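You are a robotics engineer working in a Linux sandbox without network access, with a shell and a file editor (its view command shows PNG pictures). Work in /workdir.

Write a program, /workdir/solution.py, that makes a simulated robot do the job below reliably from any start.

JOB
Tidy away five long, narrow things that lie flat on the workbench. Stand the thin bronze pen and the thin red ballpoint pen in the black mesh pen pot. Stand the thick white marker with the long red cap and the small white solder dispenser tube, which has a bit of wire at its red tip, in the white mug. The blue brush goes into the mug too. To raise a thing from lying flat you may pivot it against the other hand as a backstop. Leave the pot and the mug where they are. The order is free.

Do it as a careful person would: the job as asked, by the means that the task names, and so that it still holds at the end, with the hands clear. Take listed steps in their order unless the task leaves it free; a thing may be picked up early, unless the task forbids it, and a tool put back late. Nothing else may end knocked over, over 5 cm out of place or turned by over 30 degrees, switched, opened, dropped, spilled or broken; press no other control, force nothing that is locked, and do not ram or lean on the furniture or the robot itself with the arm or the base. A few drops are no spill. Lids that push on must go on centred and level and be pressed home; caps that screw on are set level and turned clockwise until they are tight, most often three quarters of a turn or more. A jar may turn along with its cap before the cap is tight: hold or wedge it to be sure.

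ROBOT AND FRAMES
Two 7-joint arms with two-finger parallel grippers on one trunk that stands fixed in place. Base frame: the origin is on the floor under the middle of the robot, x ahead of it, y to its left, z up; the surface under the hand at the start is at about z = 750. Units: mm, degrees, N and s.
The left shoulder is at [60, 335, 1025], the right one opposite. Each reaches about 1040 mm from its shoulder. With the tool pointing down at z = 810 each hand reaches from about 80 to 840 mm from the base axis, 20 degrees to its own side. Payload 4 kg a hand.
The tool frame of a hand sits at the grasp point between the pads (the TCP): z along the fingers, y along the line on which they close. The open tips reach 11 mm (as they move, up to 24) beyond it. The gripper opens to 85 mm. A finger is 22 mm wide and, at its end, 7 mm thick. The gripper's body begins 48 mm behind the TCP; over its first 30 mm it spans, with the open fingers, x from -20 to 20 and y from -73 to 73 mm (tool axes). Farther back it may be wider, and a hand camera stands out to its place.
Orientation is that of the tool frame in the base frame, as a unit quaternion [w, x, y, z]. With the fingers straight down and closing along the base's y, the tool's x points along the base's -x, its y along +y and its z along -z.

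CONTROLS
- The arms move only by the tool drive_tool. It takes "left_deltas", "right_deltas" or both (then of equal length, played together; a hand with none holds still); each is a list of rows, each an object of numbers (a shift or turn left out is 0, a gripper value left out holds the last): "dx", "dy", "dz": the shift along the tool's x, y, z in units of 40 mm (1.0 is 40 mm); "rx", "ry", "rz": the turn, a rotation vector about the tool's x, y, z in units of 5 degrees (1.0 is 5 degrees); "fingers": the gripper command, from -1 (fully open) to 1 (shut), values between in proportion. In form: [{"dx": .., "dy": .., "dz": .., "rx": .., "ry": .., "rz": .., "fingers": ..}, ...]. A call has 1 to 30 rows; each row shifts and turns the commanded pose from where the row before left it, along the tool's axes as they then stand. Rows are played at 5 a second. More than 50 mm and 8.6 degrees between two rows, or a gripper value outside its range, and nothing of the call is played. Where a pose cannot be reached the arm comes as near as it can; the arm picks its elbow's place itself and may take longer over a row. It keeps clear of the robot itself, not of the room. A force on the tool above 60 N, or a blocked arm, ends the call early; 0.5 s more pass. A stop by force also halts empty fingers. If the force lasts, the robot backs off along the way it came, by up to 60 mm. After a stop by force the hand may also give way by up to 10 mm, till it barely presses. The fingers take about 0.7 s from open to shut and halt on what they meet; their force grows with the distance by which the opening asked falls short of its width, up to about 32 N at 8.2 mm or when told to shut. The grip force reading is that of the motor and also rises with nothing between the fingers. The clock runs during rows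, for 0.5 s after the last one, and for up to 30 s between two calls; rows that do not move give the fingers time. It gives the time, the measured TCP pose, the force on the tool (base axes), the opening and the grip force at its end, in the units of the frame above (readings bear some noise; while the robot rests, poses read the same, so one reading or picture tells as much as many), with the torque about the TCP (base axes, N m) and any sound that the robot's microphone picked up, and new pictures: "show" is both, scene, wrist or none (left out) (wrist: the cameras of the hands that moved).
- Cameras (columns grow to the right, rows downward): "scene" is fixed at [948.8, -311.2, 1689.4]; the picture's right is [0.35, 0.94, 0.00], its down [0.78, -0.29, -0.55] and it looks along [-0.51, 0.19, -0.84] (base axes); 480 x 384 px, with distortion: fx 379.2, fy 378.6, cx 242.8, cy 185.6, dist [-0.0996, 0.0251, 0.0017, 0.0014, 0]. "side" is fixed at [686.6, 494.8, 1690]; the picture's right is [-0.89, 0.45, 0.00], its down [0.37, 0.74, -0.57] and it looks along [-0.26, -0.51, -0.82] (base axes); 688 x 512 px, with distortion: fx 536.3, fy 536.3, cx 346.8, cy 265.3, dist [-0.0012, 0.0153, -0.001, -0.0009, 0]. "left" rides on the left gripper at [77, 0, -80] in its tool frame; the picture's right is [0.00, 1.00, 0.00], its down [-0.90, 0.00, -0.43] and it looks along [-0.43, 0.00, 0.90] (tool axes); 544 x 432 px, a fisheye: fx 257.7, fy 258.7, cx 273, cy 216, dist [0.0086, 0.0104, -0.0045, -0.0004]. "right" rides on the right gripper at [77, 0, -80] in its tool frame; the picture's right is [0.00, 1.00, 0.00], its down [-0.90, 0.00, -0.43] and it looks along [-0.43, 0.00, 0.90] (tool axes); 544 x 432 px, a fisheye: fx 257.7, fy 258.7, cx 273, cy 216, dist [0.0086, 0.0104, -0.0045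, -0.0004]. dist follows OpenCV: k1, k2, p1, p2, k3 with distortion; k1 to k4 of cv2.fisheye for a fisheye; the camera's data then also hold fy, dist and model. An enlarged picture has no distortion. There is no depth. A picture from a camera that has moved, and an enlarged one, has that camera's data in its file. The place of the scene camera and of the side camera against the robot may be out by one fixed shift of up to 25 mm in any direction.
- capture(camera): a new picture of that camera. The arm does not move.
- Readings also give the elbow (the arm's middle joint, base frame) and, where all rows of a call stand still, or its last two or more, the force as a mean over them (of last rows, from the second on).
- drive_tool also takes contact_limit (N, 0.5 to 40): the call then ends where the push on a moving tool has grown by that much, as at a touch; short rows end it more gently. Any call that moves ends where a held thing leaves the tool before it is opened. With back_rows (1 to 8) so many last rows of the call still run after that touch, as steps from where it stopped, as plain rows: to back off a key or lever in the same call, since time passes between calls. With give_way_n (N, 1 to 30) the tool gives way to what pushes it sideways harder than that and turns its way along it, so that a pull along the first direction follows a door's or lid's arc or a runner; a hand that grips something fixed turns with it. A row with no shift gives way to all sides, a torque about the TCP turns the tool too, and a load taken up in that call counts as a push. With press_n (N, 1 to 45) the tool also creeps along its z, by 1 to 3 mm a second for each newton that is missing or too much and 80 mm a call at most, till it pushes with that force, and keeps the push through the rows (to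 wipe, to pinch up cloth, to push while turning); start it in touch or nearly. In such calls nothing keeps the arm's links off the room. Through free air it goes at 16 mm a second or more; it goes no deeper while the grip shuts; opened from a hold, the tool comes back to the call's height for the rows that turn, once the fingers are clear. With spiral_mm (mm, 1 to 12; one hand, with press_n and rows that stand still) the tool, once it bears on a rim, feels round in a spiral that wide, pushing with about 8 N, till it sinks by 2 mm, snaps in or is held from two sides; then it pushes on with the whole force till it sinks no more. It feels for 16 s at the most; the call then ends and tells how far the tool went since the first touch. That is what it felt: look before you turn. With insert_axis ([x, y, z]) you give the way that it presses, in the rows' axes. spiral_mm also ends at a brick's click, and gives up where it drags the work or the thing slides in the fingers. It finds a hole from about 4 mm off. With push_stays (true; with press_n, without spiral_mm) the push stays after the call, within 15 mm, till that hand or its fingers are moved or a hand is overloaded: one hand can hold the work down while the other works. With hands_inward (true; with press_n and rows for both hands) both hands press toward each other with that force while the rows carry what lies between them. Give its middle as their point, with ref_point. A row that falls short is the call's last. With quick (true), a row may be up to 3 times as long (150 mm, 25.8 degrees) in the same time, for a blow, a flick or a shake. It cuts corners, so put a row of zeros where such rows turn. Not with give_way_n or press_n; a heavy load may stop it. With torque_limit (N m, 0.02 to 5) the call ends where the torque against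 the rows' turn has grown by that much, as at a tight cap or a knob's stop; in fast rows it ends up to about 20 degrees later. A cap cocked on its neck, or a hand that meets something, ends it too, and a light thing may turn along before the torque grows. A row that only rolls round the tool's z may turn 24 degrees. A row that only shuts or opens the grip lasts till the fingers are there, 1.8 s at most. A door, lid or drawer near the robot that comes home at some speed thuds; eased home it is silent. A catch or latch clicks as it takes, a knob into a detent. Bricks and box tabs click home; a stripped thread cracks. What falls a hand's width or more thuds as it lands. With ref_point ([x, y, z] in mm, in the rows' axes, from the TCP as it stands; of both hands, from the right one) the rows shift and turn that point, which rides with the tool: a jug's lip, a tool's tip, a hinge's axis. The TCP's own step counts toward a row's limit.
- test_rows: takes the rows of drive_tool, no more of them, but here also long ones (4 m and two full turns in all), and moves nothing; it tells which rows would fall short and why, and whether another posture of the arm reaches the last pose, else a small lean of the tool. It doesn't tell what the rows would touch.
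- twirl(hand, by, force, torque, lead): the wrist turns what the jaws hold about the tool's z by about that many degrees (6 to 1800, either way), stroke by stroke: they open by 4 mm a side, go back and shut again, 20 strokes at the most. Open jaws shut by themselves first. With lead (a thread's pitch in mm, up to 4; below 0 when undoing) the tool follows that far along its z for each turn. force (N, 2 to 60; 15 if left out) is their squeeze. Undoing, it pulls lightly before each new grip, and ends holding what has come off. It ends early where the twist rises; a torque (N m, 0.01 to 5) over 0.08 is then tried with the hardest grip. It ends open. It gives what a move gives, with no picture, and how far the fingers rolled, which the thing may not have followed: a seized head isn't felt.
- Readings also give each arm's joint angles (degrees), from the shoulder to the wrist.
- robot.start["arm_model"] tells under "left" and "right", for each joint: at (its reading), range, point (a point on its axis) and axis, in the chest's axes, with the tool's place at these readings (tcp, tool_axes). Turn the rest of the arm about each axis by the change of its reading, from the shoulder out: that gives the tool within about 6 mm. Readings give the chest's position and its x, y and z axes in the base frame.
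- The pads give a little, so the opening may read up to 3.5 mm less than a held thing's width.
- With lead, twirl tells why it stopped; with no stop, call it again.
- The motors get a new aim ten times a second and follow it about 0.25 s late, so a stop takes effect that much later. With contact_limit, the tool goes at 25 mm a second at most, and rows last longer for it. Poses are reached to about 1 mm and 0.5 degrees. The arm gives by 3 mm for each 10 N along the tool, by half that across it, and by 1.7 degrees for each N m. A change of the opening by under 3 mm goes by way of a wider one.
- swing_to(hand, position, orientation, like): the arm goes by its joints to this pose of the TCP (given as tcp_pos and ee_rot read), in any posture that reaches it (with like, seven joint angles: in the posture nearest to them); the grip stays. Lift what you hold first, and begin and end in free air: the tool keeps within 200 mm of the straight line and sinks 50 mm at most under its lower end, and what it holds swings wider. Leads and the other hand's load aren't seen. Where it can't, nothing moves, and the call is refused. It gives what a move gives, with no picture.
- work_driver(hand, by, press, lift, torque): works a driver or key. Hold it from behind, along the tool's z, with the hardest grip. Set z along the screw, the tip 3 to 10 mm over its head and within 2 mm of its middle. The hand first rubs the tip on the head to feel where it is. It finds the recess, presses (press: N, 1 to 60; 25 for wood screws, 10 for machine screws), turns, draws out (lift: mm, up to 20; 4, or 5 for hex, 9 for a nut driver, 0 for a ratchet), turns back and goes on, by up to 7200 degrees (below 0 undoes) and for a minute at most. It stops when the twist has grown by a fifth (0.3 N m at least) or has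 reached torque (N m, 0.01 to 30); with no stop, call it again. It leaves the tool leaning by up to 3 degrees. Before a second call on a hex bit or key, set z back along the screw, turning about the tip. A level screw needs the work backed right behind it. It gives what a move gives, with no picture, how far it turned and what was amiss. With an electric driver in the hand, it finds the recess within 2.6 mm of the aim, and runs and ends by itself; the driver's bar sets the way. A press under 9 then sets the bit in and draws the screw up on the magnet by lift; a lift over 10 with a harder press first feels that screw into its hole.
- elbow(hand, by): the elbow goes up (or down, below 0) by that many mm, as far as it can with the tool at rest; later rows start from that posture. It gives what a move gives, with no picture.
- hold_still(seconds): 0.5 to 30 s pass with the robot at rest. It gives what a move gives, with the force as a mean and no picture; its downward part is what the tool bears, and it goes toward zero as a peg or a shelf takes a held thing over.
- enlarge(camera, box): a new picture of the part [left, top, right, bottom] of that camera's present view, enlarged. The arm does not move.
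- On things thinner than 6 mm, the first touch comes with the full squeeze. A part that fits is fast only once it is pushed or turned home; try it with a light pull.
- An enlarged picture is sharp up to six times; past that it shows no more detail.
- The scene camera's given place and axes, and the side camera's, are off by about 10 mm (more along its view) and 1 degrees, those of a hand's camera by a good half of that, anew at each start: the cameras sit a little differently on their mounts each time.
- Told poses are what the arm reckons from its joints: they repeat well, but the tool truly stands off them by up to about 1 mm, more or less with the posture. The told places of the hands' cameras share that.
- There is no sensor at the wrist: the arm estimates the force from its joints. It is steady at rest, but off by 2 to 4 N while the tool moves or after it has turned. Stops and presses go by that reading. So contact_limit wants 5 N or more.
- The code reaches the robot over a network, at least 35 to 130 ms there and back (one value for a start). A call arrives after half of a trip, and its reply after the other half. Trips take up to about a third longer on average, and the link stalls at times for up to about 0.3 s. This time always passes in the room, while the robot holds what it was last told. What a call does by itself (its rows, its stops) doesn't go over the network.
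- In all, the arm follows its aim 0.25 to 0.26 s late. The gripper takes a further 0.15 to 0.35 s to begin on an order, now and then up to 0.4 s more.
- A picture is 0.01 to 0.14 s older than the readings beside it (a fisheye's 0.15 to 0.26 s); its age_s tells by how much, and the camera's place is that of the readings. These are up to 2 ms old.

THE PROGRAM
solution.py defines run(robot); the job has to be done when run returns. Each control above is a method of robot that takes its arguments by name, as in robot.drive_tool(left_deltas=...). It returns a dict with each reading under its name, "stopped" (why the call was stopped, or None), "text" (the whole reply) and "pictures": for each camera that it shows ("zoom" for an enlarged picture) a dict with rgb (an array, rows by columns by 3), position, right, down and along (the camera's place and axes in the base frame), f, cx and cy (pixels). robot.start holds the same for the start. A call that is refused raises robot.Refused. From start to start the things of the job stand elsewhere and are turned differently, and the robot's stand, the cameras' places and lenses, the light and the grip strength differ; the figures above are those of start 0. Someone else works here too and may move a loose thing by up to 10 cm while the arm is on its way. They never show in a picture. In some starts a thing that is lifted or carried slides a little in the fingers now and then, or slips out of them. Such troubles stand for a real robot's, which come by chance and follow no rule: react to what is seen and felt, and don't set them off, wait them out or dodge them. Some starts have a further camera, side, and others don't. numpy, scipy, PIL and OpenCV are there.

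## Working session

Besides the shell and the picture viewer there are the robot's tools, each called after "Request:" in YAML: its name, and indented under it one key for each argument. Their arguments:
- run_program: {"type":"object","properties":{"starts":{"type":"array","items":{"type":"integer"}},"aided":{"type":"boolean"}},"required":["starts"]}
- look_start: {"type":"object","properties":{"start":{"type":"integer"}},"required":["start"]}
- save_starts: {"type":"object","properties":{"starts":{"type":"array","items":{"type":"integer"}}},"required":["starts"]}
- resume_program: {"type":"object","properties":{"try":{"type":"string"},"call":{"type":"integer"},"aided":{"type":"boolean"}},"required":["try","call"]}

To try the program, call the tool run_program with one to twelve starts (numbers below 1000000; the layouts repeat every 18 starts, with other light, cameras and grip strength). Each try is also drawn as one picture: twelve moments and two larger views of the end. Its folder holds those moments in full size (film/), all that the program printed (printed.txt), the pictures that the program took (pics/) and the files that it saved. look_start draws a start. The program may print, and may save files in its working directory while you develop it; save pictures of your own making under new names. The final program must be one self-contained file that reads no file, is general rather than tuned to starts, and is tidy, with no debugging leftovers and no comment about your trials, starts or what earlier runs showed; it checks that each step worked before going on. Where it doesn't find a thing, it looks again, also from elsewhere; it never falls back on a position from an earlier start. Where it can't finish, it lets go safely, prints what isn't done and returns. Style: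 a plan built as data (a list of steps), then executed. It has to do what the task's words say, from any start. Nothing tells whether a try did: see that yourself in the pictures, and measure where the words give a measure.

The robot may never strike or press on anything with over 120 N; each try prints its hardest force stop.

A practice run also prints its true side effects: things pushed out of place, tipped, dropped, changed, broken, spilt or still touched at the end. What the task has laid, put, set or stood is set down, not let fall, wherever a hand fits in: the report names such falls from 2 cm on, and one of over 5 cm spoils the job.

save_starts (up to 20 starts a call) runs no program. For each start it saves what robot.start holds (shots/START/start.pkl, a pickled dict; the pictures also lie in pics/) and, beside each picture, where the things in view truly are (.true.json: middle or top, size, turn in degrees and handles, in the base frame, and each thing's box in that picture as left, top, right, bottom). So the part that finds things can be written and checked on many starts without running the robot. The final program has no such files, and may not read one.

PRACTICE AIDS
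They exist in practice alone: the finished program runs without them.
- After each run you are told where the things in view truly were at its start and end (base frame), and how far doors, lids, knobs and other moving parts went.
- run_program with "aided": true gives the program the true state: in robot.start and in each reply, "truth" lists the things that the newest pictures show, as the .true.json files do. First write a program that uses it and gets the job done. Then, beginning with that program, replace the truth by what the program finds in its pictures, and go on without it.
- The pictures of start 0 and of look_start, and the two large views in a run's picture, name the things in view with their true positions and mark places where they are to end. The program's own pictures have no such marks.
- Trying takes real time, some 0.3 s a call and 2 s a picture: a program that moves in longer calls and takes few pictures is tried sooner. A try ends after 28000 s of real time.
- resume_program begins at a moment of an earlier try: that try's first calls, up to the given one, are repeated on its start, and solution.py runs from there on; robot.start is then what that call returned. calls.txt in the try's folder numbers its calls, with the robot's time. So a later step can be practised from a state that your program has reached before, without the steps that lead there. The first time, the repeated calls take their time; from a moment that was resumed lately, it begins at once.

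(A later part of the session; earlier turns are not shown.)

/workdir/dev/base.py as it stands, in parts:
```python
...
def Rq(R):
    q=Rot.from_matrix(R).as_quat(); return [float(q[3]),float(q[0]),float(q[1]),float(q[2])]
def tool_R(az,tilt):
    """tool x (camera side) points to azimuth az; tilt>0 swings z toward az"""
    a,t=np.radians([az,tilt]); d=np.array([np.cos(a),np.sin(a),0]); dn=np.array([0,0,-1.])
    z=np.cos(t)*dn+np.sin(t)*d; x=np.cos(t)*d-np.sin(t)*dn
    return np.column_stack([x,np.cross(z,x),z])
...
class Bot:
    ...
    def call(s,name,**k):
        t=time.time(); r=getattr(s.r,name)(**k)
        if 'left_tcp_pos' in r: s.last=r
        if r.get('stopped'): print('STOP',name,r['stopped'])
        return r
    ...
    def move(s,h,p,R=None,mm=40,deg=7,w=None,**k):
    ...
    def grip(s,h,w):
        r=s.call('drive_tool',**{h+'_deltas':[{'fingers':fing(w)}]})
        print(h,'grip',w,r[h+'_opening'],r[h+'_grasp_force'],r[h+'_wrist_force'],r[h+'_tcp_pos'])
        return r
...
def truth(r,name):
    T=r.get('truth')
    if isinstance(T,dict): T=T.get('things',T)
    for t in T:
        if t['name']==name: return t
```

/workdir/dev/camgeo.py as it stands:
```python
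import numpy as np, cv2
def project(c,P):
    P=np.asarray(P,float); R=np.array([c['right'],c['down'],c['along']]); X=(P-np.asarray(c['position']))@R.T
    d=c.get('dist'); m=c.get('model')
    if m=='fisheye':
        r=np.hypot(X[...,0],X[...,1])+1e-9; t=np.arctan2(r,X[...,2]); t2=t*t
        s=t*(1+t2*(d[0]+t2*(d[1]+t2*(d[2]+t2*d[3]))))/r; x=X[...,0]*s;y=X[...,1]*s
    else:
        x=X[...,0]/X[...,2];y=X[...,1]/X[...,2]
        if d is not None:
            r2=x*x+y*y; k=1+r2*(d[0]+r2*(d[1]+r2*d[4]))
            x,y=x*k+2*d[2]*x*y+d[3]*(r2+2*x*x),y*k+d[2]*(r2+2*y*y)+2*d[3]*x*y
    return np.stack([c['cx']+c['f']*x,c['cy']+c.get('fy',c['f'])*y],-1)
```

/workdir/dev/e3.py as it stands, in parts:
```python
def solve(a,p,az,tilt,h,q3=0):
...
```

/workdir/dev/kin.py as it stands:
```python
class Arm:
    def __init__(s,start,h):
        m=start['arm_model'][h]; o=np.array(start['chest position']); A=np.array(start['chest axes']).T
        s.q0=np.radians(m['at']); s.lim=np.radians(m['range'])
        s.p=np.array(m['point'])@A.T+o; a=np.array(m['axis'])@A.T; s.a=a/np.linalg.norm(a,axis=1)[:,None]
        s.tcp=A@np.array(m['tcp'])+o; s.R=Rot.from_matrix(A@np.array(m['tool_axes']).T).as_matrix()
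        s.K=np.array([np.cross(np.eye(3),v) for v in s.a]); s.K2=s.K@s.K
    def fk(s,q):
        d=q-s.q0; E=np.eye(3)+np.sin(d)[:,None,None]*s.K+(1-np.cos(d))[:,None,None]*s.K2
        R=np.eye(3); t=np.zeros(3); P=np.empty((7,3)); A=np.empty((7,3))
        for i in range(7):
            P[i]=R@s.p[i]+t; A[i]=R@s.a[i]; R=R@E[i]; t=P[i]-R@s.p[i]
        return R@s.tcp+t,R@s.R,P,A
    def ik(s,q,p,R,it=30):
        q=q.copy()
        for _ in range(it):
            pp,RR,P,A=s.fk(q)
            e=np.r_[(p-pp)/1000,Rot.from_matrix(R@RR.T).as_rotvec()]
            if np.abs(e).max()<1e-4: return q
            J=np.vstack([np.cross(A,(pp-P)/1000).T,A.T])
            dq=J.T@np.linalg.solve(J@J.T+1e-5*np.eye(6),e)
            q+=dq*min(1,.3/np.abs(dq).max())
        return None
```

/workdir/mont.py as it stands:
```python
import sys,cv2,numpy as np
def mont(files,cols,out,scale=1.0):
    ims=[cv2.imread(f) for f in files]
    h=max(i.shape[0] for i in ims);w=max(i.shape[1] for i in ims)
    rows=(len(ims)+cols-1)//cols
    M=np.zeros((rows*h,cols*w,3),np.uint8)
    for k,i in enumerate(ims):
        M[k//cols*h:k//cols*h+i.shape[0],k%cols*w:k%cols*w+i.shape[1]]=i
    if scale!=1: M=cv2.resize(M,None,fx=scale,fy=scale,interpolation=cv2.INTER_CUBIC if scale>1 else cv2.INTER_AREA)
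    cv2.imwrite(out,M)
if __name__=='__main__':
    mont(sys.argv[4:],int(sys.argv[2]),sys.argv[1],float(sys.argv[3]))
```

Request:
run_program:
  starts: [0]
  aided: true

```text
start 0: the program ran to its end; ended at 82 s after 36 calls; force stops 0; side effects: none; picture: runs/004_start0/film.png
truly, at the start (base frame, mm): bronze pen middle [664.0, -430.0, 755.0], turned -43.0 degrees; pen pot middle [517.0, 60.0, 799.0], turned 142.0 degrees; pen middle [330.0, 65.0, 755.0], turned 161.0 degrees; antistatic brush middle [360.0, 183.0, 756.0], turned -1.0 degrees; mug middle [379.0, -78.0, 799.0], turned 167.0 degrees; marker pen middle [350.0, 340.0, 759.0], turned -63.0 degrees; solder wire dispenser middle [448.0, 140.0, 758.0], turned -90.0 degrees; red hook-up wire middle [468.0, -286.0, 784.0]; blue hook-up wire middle [463.0, -283.0, 782.0]; black hook-up wire middle [470.0, -286.0, 781.0]; orange hook-up wire middle [475.0, -288.0, 778.0]; teal hook-up wire middle [478.0, -289.0, 775.0]; debug adapter middle [516.0, -212.0, 766.0], turned -180.0 degrees; ribbon cable middle [514.0, -237.0, 766.0], turned to -0.0 degrees (shut 0.0, open 80.0); ribbon cable middle [514.0, -254.0, 768.0], turned to 0.0 degrees (shut 0.0, open 80.0); leather desk pad middle [475.0, -138.0, 751.0], turned -179.0 degrees
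truly, at the end (base frame, mm): bronze pen middle [664.0, -430.0, 755.0], turned -43.0 degrees; pen pot middle [517.0, 60.0, 799.0], turned 142.0 degrees; pen middle [330.0, 65.0, 755.0], turned 161.0 degrees; antistatic brush middle [360.0, 183.0, 756.0], turned -1.0 degrees; mug middle [379.0, -78.0, 799.0], turned 167.0 degrees; marker pen middle [331.0, 386.0, 759.0], turned -69.0 degrees; solder wire dispenser middle [448.0, 140.0, 758.0], turned -90.0 degrees; leather desk pad middle [475.0, -138.0, 751.0], turned -179.0 degrees; probe needle seven middle [368.0, -491.0, 789.0], slid to -0.0 (shut 0.0, open 12.0); probe needle six middle [383.0, -495.0, 790.0], slid to -0.0 (shut 0.0, open 12.0); probe needle five middle [392.0, -494.0, 789.0], slid to -0.0 (shut 0.0, open 12.0); test lead clip middle [436.0, -514.0, 797.0], turned 176.0 degrees; probe needle three middle [420.0, -506.0, 790.0], slid to 0.0 (shut 0.0, open 4.0); needle post seven middle [381.0, -454.0, 787.0], turned to 0.0 degrees (shut 0.0, open 25.0); needle post six middle [395.0, -455.0, 787.0], turned to 0.0 degrees (shut 0.0, open 25.0); needle post five middle [409.0, -455.0, 787.0], turned to 0.0 degrees (shut 0.0, open 25.0)
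truly, parts that move: ribbon cable turns from 0 (shut) to 80 (open) degrees: -0 at the start, -0 to -0 on the way, -0 at the end; ribbon cable turns from 0 (shut) to 80 (open) degrees: 0 at the start, 0 to 0 on the way, 0 at the end; needle post one turns from 0 (shut) to 9 (open) degrees: 0 at the start, 0 to 0 on the way, 0 at the end; needle post two turns from 0 (shut) to 25 (open) degrees: 0 at the start, 0 to 0 on the way, 0 at the end; lamp arm turns from -15 (shut) to 60 (open) degrees: -0 at the start, -0 to -0 on the way, -0 at the end; needle post three turns from 0 (shut) to 25 (open) degrees: 0 at the start, 0 to 0 on the way, 0 at the end; probe needle four slides from 0 (shut) to 12 (open) mm: 0 at the start, 0 to 0 on the way, 0 at the end; probe needle seven slides from 0 (shut) to 12 (open) mm: -0 at the start, -0 to -0 on the way, -0 at the end
.9, 63.5, -35.8, 128.7, -24.1, 29.9, 147.9] t 59.9
left grip 0 16.8 31.6 [1.0, -0.9, 0.2] [326.6, 385.6, 774.3]
foot [ 56.16382617   0.70418658 105.74299458]
left move [326.7 385.7 904.1] err [ 0.5  0.1 -0.2] [0.3 0.2 0. ] F [0.1, 0.3, -0.9] q [-93.0, 41.1, -44.0, 129.0, -29.0, 48.7, 138.6] t 62.8
    {'name': 'marker pen', 'centre': [331.0, 386.0, 759.0], 'size': [135.0, 20.0, 18.0], 'yaw': -69.0, 'tilt': 0, 'foot_top_z': [750.0, 768.0]}
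STOP drive_tool stopped in row 1 (left hand): the held thing left the tool; the commanded pose is now the measured one
left move [ 326.7  385.7 1024.1] err [   0.4    1.  -119.9] [ 0.1  0.  -0.1] F [2.3, 1.2, 0.3] q [-93.1, 41.4, -43.9, 128.8, -28.8, 49.0, 138.7] t 63.8
left move [ 326.7  385.7 1034.1] err [ 0.2 -0.4  0.6] [-0.2 -0.4  0.2] F [3.9, -0.2, -0.2] q [-22.3, 17.6, -49.1, 105.4, 31.9, 94.1, 27.3] t 67.0
    {'name': 'marker pen', 'centre': [331.0, 386.0, 759.0], 'size': [135.0, 20.0, 18.0], 'yaw': -69.0, 'tilt': 0, 'foot_top_z': [750.0, 768.0]}
left move [ 365.2  158.4 1030. ] err [-0.9 -0.5 -2.1] [ 0.4  0.5 -0.3] F [0.6, 1.2, -1.1] q [1.2, 35.7, -33.7, 77.0, 0.6, 103.2, -33.2] t 69.5
left move [ 403.7  -69.  1030.8] err [ 1.  -0.2  0.8] [-0.3 -0.1  0.1] F [3.6, 0.1, 1.8] q [14.5, 31.0, -24.3, 81.1, -24.6, 68.3, -86.5] t 71.9
    {'name': 'marker pen', 'centre': [331.0, 386.0, 759.0], 'size': [135.0, 20.0, 18.0], 'yaw': -69.0, 'tilt': 0, 'foot_top_z': [750.0, 768.0]}
left move [403.7 -69.  970.8] err [-0.6  0.8 -0. ] [ 0.2  0.  -0. ] F [2.8, -1.3, 0.1] q [14.7, 34.6, -23.9, 87.0, -24.9, 60.4, -82.1] t 73.1
left move [403.7 -69.  881.8] err [-0.2 -0.3 -0. ] [ 0.3  0.1 -0.1] F [0.3, 2.1, 1.5] q [14.1, 42.5, -25.2, 92.8, -24.5, 48.4, -76.6] t 77.3
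    {'name': 'marker pen', 'centre': [331.0, 386.0, 759.0], 'size': [135.0, 20.0, 18.0], 'yaw': -69.0, 'tilt': 0, 'foot_top_z': [750.0, 768.0]}
left grip 28 28.1 0.0 [-0.2, 1.6, 0.8] [403.7, -68.9, 881.6]
    {'name': 'marker pen', 'centre': [331.0, 386.0, 759.0], 'size': [135.0, 20.0, 18.0], 'yaw': -69.0, 'tilt': 0, 'foot_top_z': [750.0, 768.0]}
left move [420.9 -39.2 930. ] err [ 0.2 -0.1  0.6] [-0.2 -0.   0. ] F [-0.8, 0.7, -0.6] q [10.2, 38.1, -24.8, 89.8, -24.2, 57.0, -76.5] t 80.3
left move [ 420.9  -39.2 1030. ] err [-0.1  0.2  0. ] [ 0.1 -0.2  0.1] F [-0.7, 0.6, -0.7] q [10.9, 31.1, -24.1, 80.9, -24.2, 70.7, -83.6] t 81.5
    {'name': 'marker pen', 'centre': [331.0, 386.0, 759.0], 'size': [135.0, 20.0, 18.0], 'yaw': -69.0, 'tilt': 0, 'foot_top_z': [750.0, 768.0]}
```

```bash
cd /workdir; cut -c1-250 runs/004_start0/printed.txt | head -14; P=runs/004_start0/pics; ls $P/*.png | tr '\n' ' '; python3 mont.py v/a.png 3 1 $(ls $P/*.png | grep -v 000_ | grep -v side | head -6)
```

```text
swing right [ 520. -400. 1150.] 1 [ -22.   -4.    2.  144. -145.   45.  158.] [-25.0, -4.1, 0.1, 144.5, -144.0, 45.6, 157.8] [520.0, -400.3, 1149.7] 8.6 None
swing right [ 480. -520. 1150.] 6 [   2.    1.   -5.  139.  115.   59. -144.] [-13.4, 1.3, -20.4, 138.8, 114.4, 58.7, -142.9] [480.4, -520.0, 1149.8] 26.9 None
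swing right [ 300. -560. 1080.] 37 [-51.   3.  -8.  97.   0.  80.  43.] [-51.6, 3.3, -8.3, 96.9, 0.7, 79.8, 43.4] [299.7, -560.0, 1080.0] 37.2 None
swing left [ 520.  335. 1150.] -2 [ 25.  -8.  24. 147.  -3. -40.   5.] [-53.6, -8.6, -43.2, 144.9, 18.0, -40.8, -17.9] [520.0, 335.4, 1150.4] 47.1 None
swing left [326.72849952 385.67289133 904.06329518] 16 [-93.  41. -43. 129. -30.  49. 140.] [-93.3, 41.4, -44.3, 129.0, -28.7, 48.5, 138.4] [326.8, 385.7, 903.8] 55.9 None
left grip 38 37.8 0.0 [-2.3, 2.6, -0.9] [326.8, 385.7, 903.8]
left move [326.7 385.7 789.1] err [ 0.4 -0.9 -0.3] [-0.5 -0.2 -0.1] F [-2.8, 2.6, 0.0] q [-88.5, 61.7, -36.5, 128.9, -24.8, 32.0, 147.4] t 58.7
left move [326.7 385.7 774.1] err [-0.   0.1  0.1] [ 0.3 -0.  -0.2] F [1.2, -0.7, 0.6] q [-87.9, 63.5, -35.8, 128.7, -24.1, 29.9, 147.9] t 59.9
left grip 0 16.8 31.6 [1.0, -0.9, 0.2] [326.6, 385.6, 774.3]
foot [ 56.16382617   0.70418658 105.74299458]
left move [326.7 385.7 904.1] err [ 0.5  0.1 -0.2] [0.3 0.2 0. ] F [0.1, 0.3, -0.9] q [-93.0, 41.1, -44.0, 129.0, -29.0, 48.7, 138.6] t 62.8
    {'name': 'marker pen', 'centre': [331.0, 386.0, 759.0], 'size': [135.0, 20.0, 18.0], 'yaw': -69.0, 'tilt': 0, 'foot_top_z': [750.0, 768.0]}
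STOP drive_tool stopped in row 1 (left hand): the held thing left the tool; the commanded pose is now the measured one
left move [ 326.7  385.7 1024.1] err [   0.4    1.  -119.9] [ 0.1  0.  -0.1] F [2.3, 1.2, 0.3] q [-93.1, 41.4, -43.9, 128.8, -28.8, 49.0, 138.7] t 63.8
runs/004_start0/pics/000_left.png runs/004_start0/pics/000_right.png runs/004_start0/pics/000_scene.png runs/004_start0/pics/000_side.png runs/004_start0/pics/003_right.png runs/004_start0/pics/006_right.png runs/004_start0/pics/011_left.png runs/004_start0/pics/015_left.png runs/004_start0/pics/020_left.png runs/004_start0/pics/022_left.png runs/004_start0/pics/023_side.png runs/004_start0/pics/027_side.png runs/004_start0/pics/030_left.png runs/004_start0/pics/031_side.png runs/004_start0/pics/034_left.png runs/004_start0/pics/037_left.png runs/004_start0/pics/038_side.png runs/004_start0/pics/039_zoom.png runs/004_start0/pics/041_side.png runs/004_start0/pics/044_side.png runs/004_start0/pics/045_zoom.png 
```

View /workdir/v/a.png

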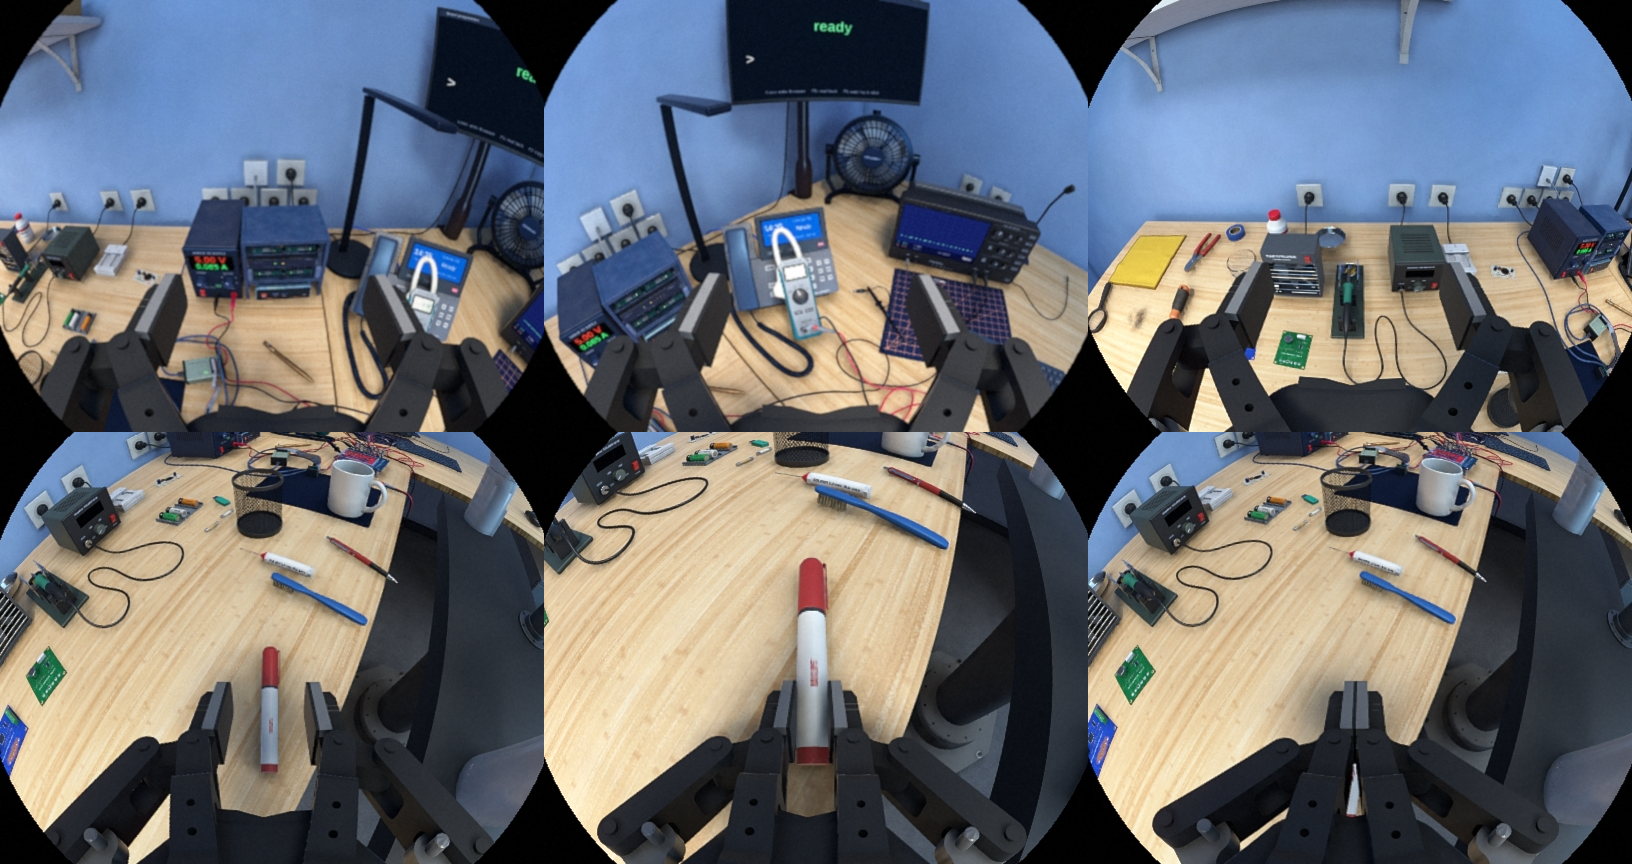

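```bash
cd /workdir; python3 - <<'E'
s=open('dev/e3.py').read()
open('dev/solve.py','w').write(s[:s.index('def run')])
E
cat > dev/e4.py <<'E'
def run(robot):
    b=Bot(robot); arms={h:Arm(robot.start,h) for h in('left','right')}
    def swing(h,p,az,tilt):
        p=np.array(p,float); m,q=solve(arms[h],p,az,tilt,h)
        r=b.call('swing_to',hand=h,position=p.tolist(),orientation=Rq(tool_R(az,tilt)),like=np.degrees(q).tolist())
    def tr(name):
        r=b.call('capture',camera='left'); t=truth(r,name); print('   ',t and (t['centre'],t['yaw'],t['tilt']),b.last['left_opening'],b.last['left_grasp_force'],b.last['left_tcp_pos'],b.last['t']); return t
    T={t['name']:t for t in robot.start['truth']}
    name='marker pen'; t=T[name]; L=135; w=18
    for s,th in ((30,55),(30,45),(45,45)):
        c=t['centre']; az=t['yaw']
        if np.sin(np.radians(az))>0: az-=180
        d=np.array([np.cos(np.radians(az)),np.sin(np.radians(az)),0]); R=tool_R(az,th)
        g=np.array([c[0],c[1],751.])-d*(L/2-s); p=g-R@[-11,0,24.5]
        swing('left',p+[0,0,130],az,th); b.grip('left',w+20)
        b.move('left',p+[0,0,15],R); b.move('left',p,R,contact_limit=6)
        b.grip('left',0); tr(name)
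        for z in (10,20,40,60):
            r=b.move('left',p+[0,0,z],R); tr(name)
            if r['left_opening']<5: break
        b.call('hold_still',seconds=2); tr(name)
        b.move('left',p+[0,0,1],R); b.grip('left',40); b.move('left',p+[0,0,100],R); t=tr(name)
E
cat dev/base.py dev/camgeo.py dev/kin.py dev/solve.py dev/e4.py > solution.py
```

```text
(no output)
```

Request:
run_program:
  starts: [0,4]
  aided: true

```text
start 0: the program ran to its end; ended at 53 s after 60 calls; force stops 0; side effects: none; picture: runs/005_start0/film.png
truly, at the start (base frame, mm): bronze pen middle [664.0, -430.0, 755.0], turned -43.0 degrees; pen pot middle [517.0, 60.0, 799.0], turned 142.0 degrees; pen middle [330.0, 65.0, 755.0], turned 161.0 degrees; antistatic brush middle [360.0, 183.0, 756.0], turned -1.0 degrees; mug middle [379.0, -78.0, 799.0], turned 167.0 degrees; marker pen middle [350.0, 340.0, 759.0], turned -63.0 degrees; solder wire dispenser middle [448.0, 140.0, 758.0], turned -90.0 degrees; red hook-up wire middle [468.0, -286.0, 784.0]; blue hook-up wire middle [463.0, -283.0, 782.0]; black hook-up wire middle [470.0, -286.0, 781.0]; orange hook-up wire middle [475.0, -288.0, 778.0]; teal hook-up wire middle [478.0, -289.0, 775.0]; debug adapter middle [516.0, -212.0, 766.0], turned -180.0 degrees; ribbon cable middle [514.0, -237.0, 766.0], turned to -0.0 degrees (shut 0.0, open 80.0); ribbon cable middle [514.0, -254.0, 768.0], turned to 0.0 degrees (shut 0.0, open 80.0); leather desk pad middle [475.0, -138.0, 751.0], turned -179.0 degrees
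truly, at the end (base frame, mm): bronze pen middle [664.0, -430.0, 755.0], turned -43.0 degrees; pen pot middle [517.0, 60.0, 799.0], turned 142.0 degrees; pen middle [330.0, 65.0, 755.0], turned 161.0 degrees; antistatic brush middle [360.0, 183.0, 756.0], turned -1.0 degrees; mug middle [379.0, -78.0, 799.0], turned 167.0 degrees; marker pen middle [348.0, 339.0, 759.0], turned -61.0 degrees; solder wire dispenser middle [448.0, 140.0, 758.0], turned -90.0 degrees; red hook-up wire middle [468.0, -286.0, 784.0]; blue hook-up wire middle [463.0, -283.0, 782.0]; black hook-up wire middle [470.0, -286.0, 781.0]; orange hook-up wire middle [475.0, -288.0, 778.0]; teal hook-up wire middle [478.0, -289.0, 775.0]; debug adapter middle [516.0, -212.0, 766.0], turned -180.0 degrees; ribbon cable middle [514.0, -237.0, 766.0], turned to -0.0 degrees (shut 0.0, open 80.0); ribbon cable middle [514.0, -254.0, 768.0], turned to 0.0 degrees (shut 0.0, open 80.0); leather desk pad middle [475.0, -138.0, 751.0], turned -179.0 degrees
truly, parts that move: ribbon cable turns from 0 (shut) to 80 (open) degrees: -0 at the start, -0 to -0 on the way, -0 at the end; ribbon cable turns from 0 (shut) to 80 (open) degrees: 0 at the start, 0 to 0 on the way, 0 at the end; ribbon cable turns from 0 (shut) to 80 (open) degrees: -0 at the start, -0 to -0 on the way, -0 at the end
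7, -0.1, -1.9] q [-82.4, 42.7, -35.7, 134.6, -34.5, 32.6, 145.4] t 30.9
    ([349.0, 339.0, 818.0], -60.0, 3) 16.8 31.9 [327.0, 381.2, 835.4] 30.9
    ([349.0, 339.0, 818.0], -60.0, 3) 16.8 31.4 [327.2, 380.5, 835.6] 33.7
left move [326.9 380.5 777.1] err [ 0.2  0.5 -0.4] [0.1 0.  0.2] F [1.0, 0.3, 1.3] q [-81.6, 54.8, -34.7, 134.7, -33.7, 21.5, 150.2] t 34.8
left grip 40 39.8 0.1 [0.9, 0.1, 1.4] [327.0, 381.2, 776.7]
left move [326.9 380.5 876.1] err [-0.7 -0.2  1.1] [ 0.1 -0.1 -0.2] F [1.7, -1.3, -1.4] q [-83.2, 34.0, -36.2, 133.3, -34.3, 41.6, 141.7] t 37.2
    ([349.0, 340.0, 759.0], -61.0, 0) 39.8 0.0 [326.2, 380.3, 877.2] 37.2
left grip 38 42.9 0.1 [-0.8, 1.3, -1.6] [333.5, 368.1, 906.0]
left move [333.5 368.  791.1] err [-0.1 -0.4  0.2] [ 0.1  0.1 -0. ] F [2.2, -0.9, -0.1] q [-80.7, 52.7, -36.9, 136.7, -38.0, 20.3, 150.5] t 41.2
left move [333.5 368.  776.1] err [-0.2 -0.  -0.4] [ 0.1  0.1 -0. ] F [-1.4, 0.1, 0.7] q [-80.2, 55.7, -35.9, 136.4, -39.5, 18.0, 153.7] t 42.4
left grip 0 16.8 31.6 [-1.5, 0.4, 0.4] [333.3, 368.0, 775.8]
    ([348.0, 339.0, 759.0], -60.0, 2) 16.8 31.6 [333.3, 368.0, 775.8] 43.6
left move [333.5 368.  786.1] err [0.2 0.1 0.5] [0.1 0.2 0. ] F [-2.0, 1.5, -0.7] q [-80.1, 53.2, -36.1, 136.6, -39.4, 19.9, 152.4] t 44.5
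    ([348.0, 339.0, 770.0], -60.0, 2) 16.8 32.2 [333.7, 368.1, 786.6] 44.5
left move [333.5 368.  796.1] err [-0.7  0.6 -0.1] [-0.5 -0.2 -0. ] F [-1.8, 2.2, -0.1] q [-80.7, 51.7, -36.0, 136.5, -38.9, 22.3, 151.6] t 45.4
    ([348.0, 339.0, 780.0], -60.0, 2) 16.8 31.6 [332.8, 368.6, 796.0] 45.4
left move [333.5 368.  816.1] err [ 0.2 -0.6  0.3] [ 0.1 -0.4  0.1] F [-2.8, 0.8, -0.7] q [-80.9, 47.2, -37.0, 136.9, -39.0, 25.2, 149.4] t 46.3
    ([348.0, 338.0, 800.0], -60.0, 2) 16.8 31.9 [333.7, 367.4, 816.4] 46.3
left move [333.5 368.  836.1] err [-0.9  0.1  0.1] [ 0.2 -0.  -0.1] F [-1.6, 1.9, -1.9] q [-80.9, 42.3, -36.9, 136.5, -38.3, 29.6, 146.4] t 47.1
    ([347.0, 339.0, 819.0], -60.0, 2) 16.8 32.0 [332.6, 368.1, 836.2] 47.1
    ([347.0, 339.0, 819.0], -60.0, 2) 16.8 31.6 [332.7, 368.2, 835.9] 49.8
left move [333.5 368.  777.1] err [ 0.  -0.3 -0.5] [ 0.   0.2 -0. ] F [-1.6, -0.7, 0.4] q [-80.3, 55.7, -36.3, 136.3, -37.9, 18.1, 151.8] t 50.9
left grip 40 39.8 0.0 [-1.9, -1.0, 0.0] [334.0, 368.2, 776.6]
left move [333.5 368.  876.1] err [-0.2 -0.9  0.6] [0.2 0.1 0.1] F [-2.6, 0.3, -0.9] q [-81.6, 33.5, -37.1, 135.2, -38.2, 38.8, 142.3] t 53.3
    ([348.0, 339.0, 759.0], -61.0, 0) 39.8 0.0 [333.3, 367.1, 876.7] 53.3

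start 4: the program ran to its end; ended at 53 s after 60 calls; force stops 0; side effects: none; picture: runs/005_start4/film.png
truly, at the start (base frame, mm): bronze pen middle [663.0, -430.0, 755.0], turned -43.0 degrees; pen pot middle [526.0, 33.0, 799.0], turned 6.0 degrees; pen middle [286.0, 2.0, 755.0], turned 88.0 degrees; antistatic brush middle [463.0, 351.0, 756.0], turned 148.0 degrees; mug middle [392.0, -104.0, 799.0], turned -77.0 degrees; marker pen middle [339.0, 167.0, 759.0], turned 97.0 degrees; solder wire dispenser middle [448.0, 140.0, 758.0], turned -90.0 degrees; leather desk pad middle [474.0, -138.0, 751.0], turned -179.0 degrees; red hook-up wire middle [468.0, -286.0, 784.0]; blue hook-up wire middle [463.0, -284.0, 782.0]; debug adapter middle [516.0, -213.0, 766.0], turned 180.0 degrees; black hook-up wire middle [470.0, -287.0, 781.0]; ribbon cable middle [514.0, -237.0, 766.0], turned to -0.0 degrees (shut 0.0, open 80.0); orange hook-up wire middle [475.0, -288.0, 778.0]; ribbon cable middle [514.0, -254.0, 768.0], turned to 0.0 degrees (shut 0.0, open 80.0); teal hook-up wire middle [478.0, -289.0, 775.0]
truly, at the end (base frame, mm): bronze pen middle [663.0, -430.0, 755.0], turned -43.0 degrees; pen pot middle [526.0, 33.0, 799.0], turned 6.0 degrees; pen middle [286.0, 2.0, 755.0], turned 88.0 degrees; antistatic brush middle [463.0, 351.0, 756.0], turned 148.0 degrees; mug middle [392.0, -104.0, 799.0], turned -77.0 degrees; marker pen middle [340.0, 164.0, 759.0], turned 97.0 degrees; solder wire dispenser middle [448.0, 140.0, 758.0], turned -90.0 degrees; cartridge fuse middle [595.0, 100.0, 753.0], turned -11.0 degrees; cartridge fuse middle [595.0, 50.0, 753.0], turned -11.0 degrees; leather desk pad middle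 [474.0, -138.0, 751.0], turned -179.0 degrees; red hook-up wire middle [468.0, -286.0, 784.0]; blue hook-up wire middle [463.0, -284.0, 782.0]; debug adapter middle [516.0, -213.0, 766.0], turned 180.0 degrees; black hook-up wire middle [470.0, -287.0, 781.0]; ribbon cable middle [514.0, -237.0, 766.0], turned to -0.0 degrees (shut 0.0, open 80.0); orange hook-up wire middle [475.0, -288.0, 778.0]
truly, parts that move: ribbon cable turns from 0 (shut) to 80 (open) degrees: -0 at the start, -0 to -0 on the way, -0 at the end; ribbon cable turns from 0 (shut) to 80 (open) degrees: 0 at the start, 0 to 0 on the way, 0 at the end; ribbon cable turns from 0 (shut) to 80 (open) degrees: -0 at the start, -0 to -0 on the way, -0 at the end
 -0.2] F [0.2, 2.5, -1.0] q [-54.6, 46.0, -45.7, 139.4, -44.7, 18.8, 144.0] t 30.3
    ([339.0, 164.0, 818.0], 97.0, 0) 20.0 21.0 [332.8, 212.1, 836.1] 30.3
    ([339.0, 164.0, 818.0], 97.0, 0) 20.0 20.8 [333.2, 212.4, 835.8] 33.0
left move [333.3 212.7 777.1] err [-0.8 -0.2 -0. ] [0.2 0.  0.2] F [0.5, 0.1, 2.0] q [-55.3, 61.6, -46.5, 139.8, -43.2, 4.6, 149.4] t 34.1
left grip 40 40.0 0.1 [0.7, 0.5, 1.5] [333.2, 213.2, 777.1]
left move [333.3 212.7 876.1] err [-0.9 -0.1 -0.4] [ 0.4  0.3 -0.1] F [-2.4, 2.0, -1.0] q [-55.3, 35.7, -45.3, 138.0, -43.4, 29.2, 138.2] t 36.7
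    ([339.0, 165.0, 759.0], 97.0, 0) 40.0 0.0 [332.4, 212.6, 875.7] 36.7
left grip 38 38.0 0.0 [-0.7, 2.0, -2.4] [335.8, 197.1, 906.3]
left move [335.1 196.8 791.1] err [-1.1 -0.7 -0.7] [-0.2 -0.2 -0.2] F [-0.4, 3.0, -0.5] q [-53.5, 60.3, -49.4, 140.4, -46.4, 3.7, 148.9] t 40.6
left move [335.1 196.8 776.1] err [-0.1  0.6  0.1] [0.3 0.2 0.4] F [0.2, -1.7, -0.5] q [-53.4, 63.5, -49.3, 140.2, -45.6, 0.6, 149.1] t 41.8
left grip 0 20.0 20.7 [-1.2, -0.9, 0.2] [334.7, 197.2, 776.6]
    ([339.0, 165.0, 759.0], 97.0, 0) 20.0 20.7 [334.7, 197.2, 776.6] 43.0
left move [335.1 196.8 786.1] err [ 0.4 -0.3  0.2] [ 0.  -0.2  0.3] F [-1.5, -1.7, -1.7] q [-53.7, 61.6, -49.9, 140.4, -45.8, 2.1, 148.4] t 43.9
    ([340.0, 164.0, 769.0], 97.0, 0) 20.0 21.0 [335.5, 196.5, 786.3] 43.9
left move [335.1 196.8 796.1] err [ 0.   0.1 -0.2] [-0.3  0.1 -0.1] F [-0.4, 0.8, -1.5] q [-53.2, 58.4, -48.9, 140.1, -45.8, 5.6, 147.3] t 44.8
    ([339.0, 165.0, 779.0], 97.0, 1) 20.0 20.7 [335.1, 196.9, 795.9] 44.8
left move [335.1 196.8 816.1] err [-0.1 -0.4  0.1] [ 0.1 -0.1 -0.2] F [-0.8, -0.4, -2.3] q [-53.2, 53.1, -49.4, 140.4, -46.2, 9.6, 144.9] t 45.7
    ([339.0, 164.0, 799.0], 97.0, 0) 20.0 20.7 [335.0, 196.4, 816.2] 45.7
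left move [335.1 196.8 836.1] err [ 0.3  1.2 -0.1] [0.1 0.2 0. ] F [-0.1, -0.8, -2.2] q [-52.7, 47.1, -47.7, 139.9, -47.9, 15.9, 144.3] t 46.6
    ([340.0, 166.0, 819.0], 97.0, 0) 20.0 20.6 [335.4, 198.0, 836.0] 46.6
    ([339.0, 165.0, 819.0], 97.0, 0) 20.0 20.5 [335.1, 197.5, 836.1] 49.3
left move [335.1 196.8 777.1] err [ 0.2 -0.1  0.3] [-0.1 -0.2  0.1] F [0.1, -1.2, -0.1] q [-53.8, 63.8, -49.7, 140.3, -45.7, 0.4, 149.7] t 50.4
left grip 40 40.0 0.0 [-0.2, -0.8, -0.6] [335.2, 196.5, 777.1]
left move [335.1 196.8 876.1] err [0.2 0.6 0.4] [ 0.  -0.   0.2] F [0.4, -0.2, -0.2] q [-53.4, 36.3, -47.0, 138.7, -47.3, 26.5, 139.2] t 53.2
    ([340.0, 164.0, 759.0], 97.0, 0) 40.0 0.0 [335.3, 197.4, 876.5] 53.2
```

```bash
cd /workdir; grep -h '^    ' runs/005_start0/printed.txt | head -12; echo;  grep -h '^    ' runs/005_start4/printed.txt | head -8; tail -n +14 runs/004_start0/calls.txt | head -12
```

```text
    ([349.0, 339.0, 759.0], -62.0, 1) 16.8 31.8 [326.6, 384.8, 774.3] 10.7
    ([350.0, 341.0, 769.0], -62.0, 2) 16.8 31.5 [327.2, 386.0, 784.3] 11.6
    ([349.0, 340.0, 779.0], -62.0, 2) 16.8 31.1 [326.0, 385.8, 793.6] 12.5
    ([350.0, 340.0, 799.0], -62.0, 1) 16.8 31.9 [327.2, 385.6, 814.4] 13.6
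    ([349.0, 340.0, 819.0], -62.0, 2) 16.8 31.7 [327.0, 385.0, 834.5] 14.5
    ([349.0, 340.0, 819.0], -62.0, 2) 16.8 31.9 [326.8, 385.5, 834.1] 17.2
    ([349.0, 339.0, 759.0], -62.0, 0) 39.8 0.1 [326.4, 385.3, 874.5] 20.6
    ([348.0, 338.0, 759.0], -60.0, 2) 16.8 31.6 [327.0, 380.0, 776.6] 27.4
    ([348.0, 340.0, 768.0], -60.0, 3) 16.8 32.0 [326.2, 381.7, 785.9] 28.2
    ([348.0, 338.0, 779.0], -61.0, 3) 16.8 31.4 [327.3, 379.6, 796.0] 29.1
    ([348.0, 339.0, 800.0], -60.0, 3) 16.8 31.7 [326.5, 380.7, 816.7] 30.0
    ([349.0, 339.0, 818.0], -60.0, 3) 16.8 31.9 [327.0, 381.2, 835.4] 30.9

    ([339.0, 167.0, 759.0], 97.0, 1) 20.0 21.0 [332.9, 218.1, 774.7] 9.3
    ([339.0, 166.0, 769.0], 97.0, 0) 20.0 21.1 [332.0, 217.1, 784.2] 10.3
    ([340.0, 167.0, 779.0], 97.0, 1) 20.0 20.8 [333.2, 219.0, 793.9] 11.3
    ([338.0, 166.0, 799.0], 96.0, 1) 20.0 20.7 [332.2, 217.1, 814.5] 12.2
    ([340.0, 167.0, 818.0], 97.0, 1) 20.0 20.7 [333.4, 218.6, 833.2] 13.1
    ([340.0, 167.0, 818.0], 97.0, 1) 20.0 20.8 [333.4, 218.6, 833.0] 15.9
    ([339.0, 166.0, 759.0], 97.0, 0) 40.0 0.0 [332.2, 217.3, 874.2] 19.4
    ([339.0, 166.0, 759.0], 97.0, 0) 20.0 21.0 [332.8, 213.8, 777.0] 26.6
14 61.4 s capture
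15 62.8 s drive_tool
16 62.9 s capture
17 63.0 s capture
18 63.8 s drive_tool
19 67.0 s drive_tool
20 67.1 s capture
21 69.5 s drive_tool
22 71.9 s drive_tool
23 72.0 s capture
24 72.1 s capture
25 73.1 s drive_tool
```

```bash
cd /workdir; cat > dev/e4.py <<'E'
def run(robot):
    b=Bot(robot); arms={h:Arm(robot.start,h) for h in('left','right')}
    import builtins; pr=builtins.print
    def swing(h,p,az,tilt):
        p=np.array(p,float); m,q=solve(arms[h],p,az,tilt,h)
        r=b.call('swing_to',hand=h,position=p.tolist(),orientation=Rq(tool_R(az,tilt)),like=np.degrees(q).tolist())
    def tr(name):
        r=b.call('capture',camera='left'); t=truth(r,name); print('   ',t and (t['centre'],t['yaw'],t['tilt']),b.last['left_opening'],b.last['left_grasp_force'],b.last['left_tcp_pos'],b.last['t']); return t
    T={t['name']:t for t in robot.start['truth']}
    name='marker pen'; t=T[name]; L=135; w=18
    for s,th in ((30,55),)*4:
        c=t['centre']; az=t['yaw']
        if np.sin(np.radians(az))>0: az-=180
        d=np.array([np.cos(np.radians(az)),np.sin(np.radians(az)),0]); R=tool_R(az,th)
        g=np.array([c[0],c[1],751.])-d*(L/2-s); p=g-R@[-11,0,24.5]
        swing('left',p+[0,0,130],az,th); b.grip('left',w+20)
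        b.move('left',p+[0,0,15],R); b.move('left',p,R,contact_limit=6)
        b.grip('left',0)
        r=b.move('left',p+[0,0,130],R); tr(name)
        if r['left_opening']>5:
            r=b.move('left',p+[0,0,250],R); r=b.move('left',p+[0,0,250],tool_R(az,th-90)); tr(name); b.move('left',p+[0,0,250],R)
            b.move('left',p+[0,0,3],R)
        b.grip('left',40); b.move('left',p+[0,0,100],R); t=tr(name)
E
cat dev/base.py dev/camgeo.py dev/kin.py dev/solve.py dev/e4.py > solution.py; echo "
_run=run
def run(robot):
    _run(robot); print(' '*3000)" >> solution.py
```

```text
(no output)
```

Request:
run_program:
  starts: [0,18]
  aided: true

```text
start 0: the program ran to its end; ended at 85 s after 60 calls; force stops 0; side effects: none; picture: runs/006_start0/film.png
truly, at the start (base frame, mm): bronze pen middle [664.0, -430.0, 755.0], turned -43.0 degrees; pen pot middle [517.0, 60.0, 799.0], turned 142.0 degrees; pen middle [330.0, 65.0, 755.0], turned 161.0 degrees; antistatic brush middle [360.0, 183.0, 756.0], turned -1.0 degrees; mug middle [379.0, -78.0, 799.0], turned 167.0 degrees; marker pen middle [350.0, 340.0, 759.0], turned -63.0 degrees; solder wire dispenser middle [448.0, 140.0, 758.0], turned -90.0 degrees; red hook-up wire middle [468.0, -286.0, 784.0]; blue hook-up wire middle [463.0, -283.0, 782.0]; black hook-up wire middle [470.0, -286.0, 781.0]; orange hook-up wire middle [475.0, -288.0, 778.0]; teal hook-up wire middle [478.0, -289.0, 775.0]; debug adapter middle [516.0, -212.0, 766.0], turned -180.0 degrees; ribbon cable middle [514.0, -237.0, 766.0], turned to -0.0 degrees (shut 0.0, open 80.0); ribbon cable middle [514.0, -254.0, 768.0], turned to 0.0 degrees (shut 0.0, open 80.0); leather desk pad middle [475.0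, -138.0, 751.0], turned -179.0 degrees
truly, at the end (base frame, mm): bronze pen middle [664.0, -430.0, 755.0], turned -43.0 degrees; pen pot middle [517.0, 60.0, 799.0], turned 142.0 degrees; pen middle [330.0, 65.0, 755.0], turned 161.0 degrees; antistatic brush middle [360.0, 183.0, 756.0], turned -1.0 degrees; mug middle [379.0, -78.0, 799.0], turned 167.0 degrees; marker pen middle [346.0, 336.0, 759.0], turned -61.0 degrees; solder wire dispenser middle [448.0, 140.0, 758.0], turned -90.0 degrees; red hook-up wire middle [468.0, -286.0, 784.0]; blue hook-up wire middle [463.0, -283.0, 782.0]; black hook-up wire middle [470.0, -286.0, 781.0]; orange hook-up wire middle [475.0, -288.0, 778.0]; teal hook-up wire middle [478.0, -289.0, 775.0]; debug adapter middle [516.0, -212.0, 766.0], turned -180.0 degrees; ribbon cable middle [514.0, -237.0, 766.0], turned to -0.0 degrees (shut 0.0, open 80.0); ribbon cable middle [514.0, -254.0, 768.0], turned to 0.0 degrees (shut 0.0, open 80.0); leather desk pad middle [475.0, -138.0, 751.0], turned -179.0 degrees
truly, parts that move: ribbon cable turns from 0 (shut) to 80 (open) degrees: -0 at the start, -0 to -0 on the way, -0 at the end; ribbon cable turns from 0 (shut) to 80 (open) degrees: 0 at the start, 0 to 0 on the way, 0 at the end; ribbon cable turns from 0 (shut) to 80 (open) degrees: -0 at the start, -0 to -0 on the way, -0 at the end

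start 18: the program ran to its end; ended at 86 s after 60 calls; force stops 0; side effects: none; picture: runs/006_start18/film.png
truly, at the start (base frame, mm): bronze pen middle [664.0, -430.0, 755.0], turned -43.0 degrees; pen pot middle [517.0, 60.0, 799.0], turned 142.0 degrees; pen middle [330.0, 65.0, 755.0], turned 161.0 degrees; antistatic brush middle [360.0, 183.0, 756.0], turned -1.0 degrees; mug middle [379.0, -78.0, 799.0], turned 167.0 degrees; marker pen middle [350.0, 340.0, 759.0], turned -63.0 degrees; solder wire dispenser middle [448.0, 140.0, 758.0], turned -90.0 degrees; red hook-up wire middle [468.0, -286.0, 784.0]; blue hook-up wire middle [463.0, -283.0, 782.0]; black hook-up wire middle [470.0, -286.0, 781.0]; orange hook-up wire middle [475.0, -288.0, 778.0]; teal hook-up wire middle [478.0, -289.0, 775.0]; debug adapter middle [516.0, -212.0, 766.0], turned -180.0 degrees; ribbon cable middle [514.0, -254.0, 768.0], turned to 0.0 degrees (shut 0.0, open 80.0); leather desk pad middle [475.0, -138.0, 751.0], turned -179.0 degrees; black test probe middle [410.0, -267.0, 756.0], turned -85.0 degrees
truly, at the end (base frame, mm): bronze pen middle [664.0, -430.0, 755.0], turned -43.0 degrees; pen pot middle [517.0, 60.0, 799.0], turned 142.0 degrees; pen middle [330.0, 65.0, 755.0], turned 161.0 degrees; antistatic brush middle [360.0, 183.0, 756.0], turned -1.0 degrees; mug middle [379.0, -78.0, 799.0], turned 167.0 degrees; marker pen middle [344.0, 334.0, 759.0], turned -61.0 degrees; solder wire dispenser middle [448.0, 140.0, 758.0], turned -90.0 degrees; red hook-up wire middle [468.0, -286.0, 784.0]; blue hook-up wire middle [463.0, -283.0, 782.0]; black hook-up wire middle [470.0, -286.0, 781.0]; orange hook-up wire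 middle [475.0, -288.0, 778.0]; teal hook-up wire middle [478.0, -289.0, 775.0]; debug adapter middle [516.0, -212.0, 766.0], turned -180.0 degrees; ribbon cable middle [514.0, -254.0, 768.0], turned to 0.0 degrees (shut 0.0, open 80.0); leather desk pad middle [475.0, -138.0, 751.0], turned -179.0 degrees; black test probe middle [410.0, -267.0, 756.0], turned -85.0 degrees
truly, parts that move: ribbon cable turns from 0 (shut) to 80 (open) degrees: 0 at the start, 0 to 0 on the way, 0 at the end
```

```bash
cd /workdir; for d in runs/006_*; do echo $d; grep -h '^    (\|STOP\|^    None' $d/printed.txt; done
```

```text
runs/006_start0
    ([349.0, 338.0, 888.0], -62.0, 1) 16.8 31.8 [326.3, 384.3, 903.7] 12.4
    ([319.0, 399.0, 970.0], 90.0, 90) 16.8 31.7 [327.4, 385.3, 1023.5] 17.1
    ([349.0, 338.0, 759.0], -63.0, 0) 40.6 0.0 [326.8, 385.7, 874.3] 25.4
    ([348.0, 336.0, 889.0], -62.0, 0) 16.8 31.8 [324.4, 383.3, 904.3] 33.0
    ([318.0, 396.0, 971.0], 5.0, 90) 16.8 31.3 [325.0, 383.3, 1023.2] 37.5
    ([348.0, 337.0, 759.0], -62.0, 0) 41.0 0.1 [324.9, 383.6, 874.3] 45.2
    ([347.0, 336.0, 889.0], -61.0, 0) 16.8 32.4 [323.7, 382.1, 904.3] 53.1
    ([316.0, 395.0, 973.0], 6.0, 90) 16.8 32.4 [323.7, 382.5, 1024.5] 57.6
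    ([346.0, 336.0, 759.0], -62.0, 0) 41.0 0.0 [324.0, 382.7, 874.1] 65.3
    ([345.0, 334.0, 889.0], -61.0, 0) 16.8 32.4 [320.9, 380.3, 904.5] 72.9
    ([313.0, 394.0, 973.0], 24.0, 90) 16.8 31.8 [320.8, 380.7, 1023.9] 77.4
    ([346.0, 336.0, 759.0], -61.0, 0) 41.0 0.1 [320.9, 381.7, 874.0] 85.1
runs/006_start18
    ([349.0, 338.0, 888.0], -62.0, 1) 16.8 26.8 [326.4, 385.2, 903.4] 10.6
    ([320.0, 398.0, 972.0], -13.0, 90) 16.8 26.6 [328.1, 385.1, 1024.1] 15.4
    ([350.0, 338.0, 759.0], -62.0, 0) 39.5 0.0 [326.4, 385.9, 874.3] 23.7
    ([350.0, 336.0, 889.0], -61.0, 0) 16.8 26.9 [325.8, 382.0, 904.1] 31.7
    ([318.0, 397.0, 972.0], 25.0, 90) 16.8 26.6 [325.7, 384.0, 1024.5] 36.3
    ([347.0, 336.0, 759.0], -62.0, 0) 39.5 0.1 [326.7, 382.4, 874.8] 44.1
    ([347.0, 336.0, 889.0], -61.0, 1) 16.8 27.0 [323.5, 381.4, 904.3] 52.5
    ([315.0, 395.0, 972.0], 11.0, 90) 16.8 26.8 [322.4, 381.9, 1023.8] 57.0
    ([346.0, 336.0, 759.0], -61.0, 0) 39.5 0.0 [323.3, 381.2, 874.2] 65.2
    ([345.0, 335.0, 889.0], -61.0, 1) 16.8 27.0 [320.9, 381.6, 904.3] 73.2
    ([314.0, 394.0, 972.0], -16.0, 90) 16.8 26.5 [322.4, 381.4, 1023.9] 77.8
    ([344.0, 334.0, 759.0], -61.0, 0) 39.5 0.0 [320.9, 382.1, 874.4] 86.1
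```

```bash
cd /workdir; cat >> dev/camgeo.py <<'E'
def ray(c,uv):
    uv=np.asarray(uv,float); x=(uv[...,0]-c['cx'])/c['f']; y=(uv[...,1]-c['cy'])/c.get('fy',c['f']); d=c.get('dist')
    if c.get('model')=='fisheye':
        r=np.hypot(x,y)+1e-9; t=r.copy()
        for _ in range(6): t2=t*t; t=r/(1+t2*(d[0]+t2*(d[1]+t2*(d[2]+t2*d[3]))))
        v=np.stack([x/r*np.sin(t),y/r*np.sin(t),np.cos(t)],-1)
    else: v=np.stack([x,y,np.ones_like(x)],-1)
    v=v@np.array([c['right'],c['down'],c['along']]); return v/np.linalg.norm(v,axis=-1,keepdims=True)
def tri(obs):
    A=0;b=0
    for c,uv in obs:
        v=ray(c,uv); M=np.eye(3)-np.outer(v,v); A=A+M; b=b+M@c['position']
    return np.linalg.solve(A,b)
def strip(c,ctr,az,L=170,W=40,k=5,z=None):
    d=np.array([np.cos(np.radians(az)),np.sin(np.radians(az)),0]); n=np.array([d[1],-d[0],0])
    U,V=np.meshgrid(np.arange(-L/2,L/2,1/k),np.arange(-W/2,W/2,1/k))
    uv=project(c,np.array(ctr)+U[...,None]*d+V[...,None]*n).astype(np.float32)
    t=cv2.remap(c['rgb'],uv[...,0],uv[...,1],cv2.INTER_CUBIC)[...,::-1].copy()
    for u in range(-80,81,10): cv2.line(t,(int((u+L/2)*k),0),(int((u+L/2)*k),25 if u==0 else 12),(0,0,0))
    return t
E
cat > t1.py <<'E'
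exec(open('dev/base.py').read()); exec(open('dev/camgeo.py').read())
import json
log=pickle.load(open('runs/004_start0/log.pkl','rb'))
a,b=log[0]['pic'],log[1]['pic']
print(tri([(a,(455,128)),(b,(185,108))]),tri([(a,(368,92)),(b,(116,100))]))
log=pickle.load(open('runs/002_start0/log.pkl','rb'))
def ld(p):
    c=json.load(open(p+'.json')); c['rgb']=cv2.imread(p+'.png')[...,::-1].copy(); return c
z=ld('runs/002_start0/pics/003_zoom'); l=log[0]['pic']; r=log[-3]['pic']; z2=ld('runs/002_start0/pics/004_zoom')
T=[strip(z,(360,183,760),-1),strip(z,(448,140,758),0),strip(l,(350,340,759),-63),strip(l,(330,65,755),161),strip(r,(664,-430,755),47),strip(z2,(360,183,760),-1)]
cv2.imwrite('v/a.png',np.vstack([np.hstack(T[i:i+2]) for i in (0,2,4)]))
E
python3 t1.py
```

```text
[ 692.94842942 -598.14693843 1188.82925552] [ 926.48661859 -573.39279959 1187.44255432]
```

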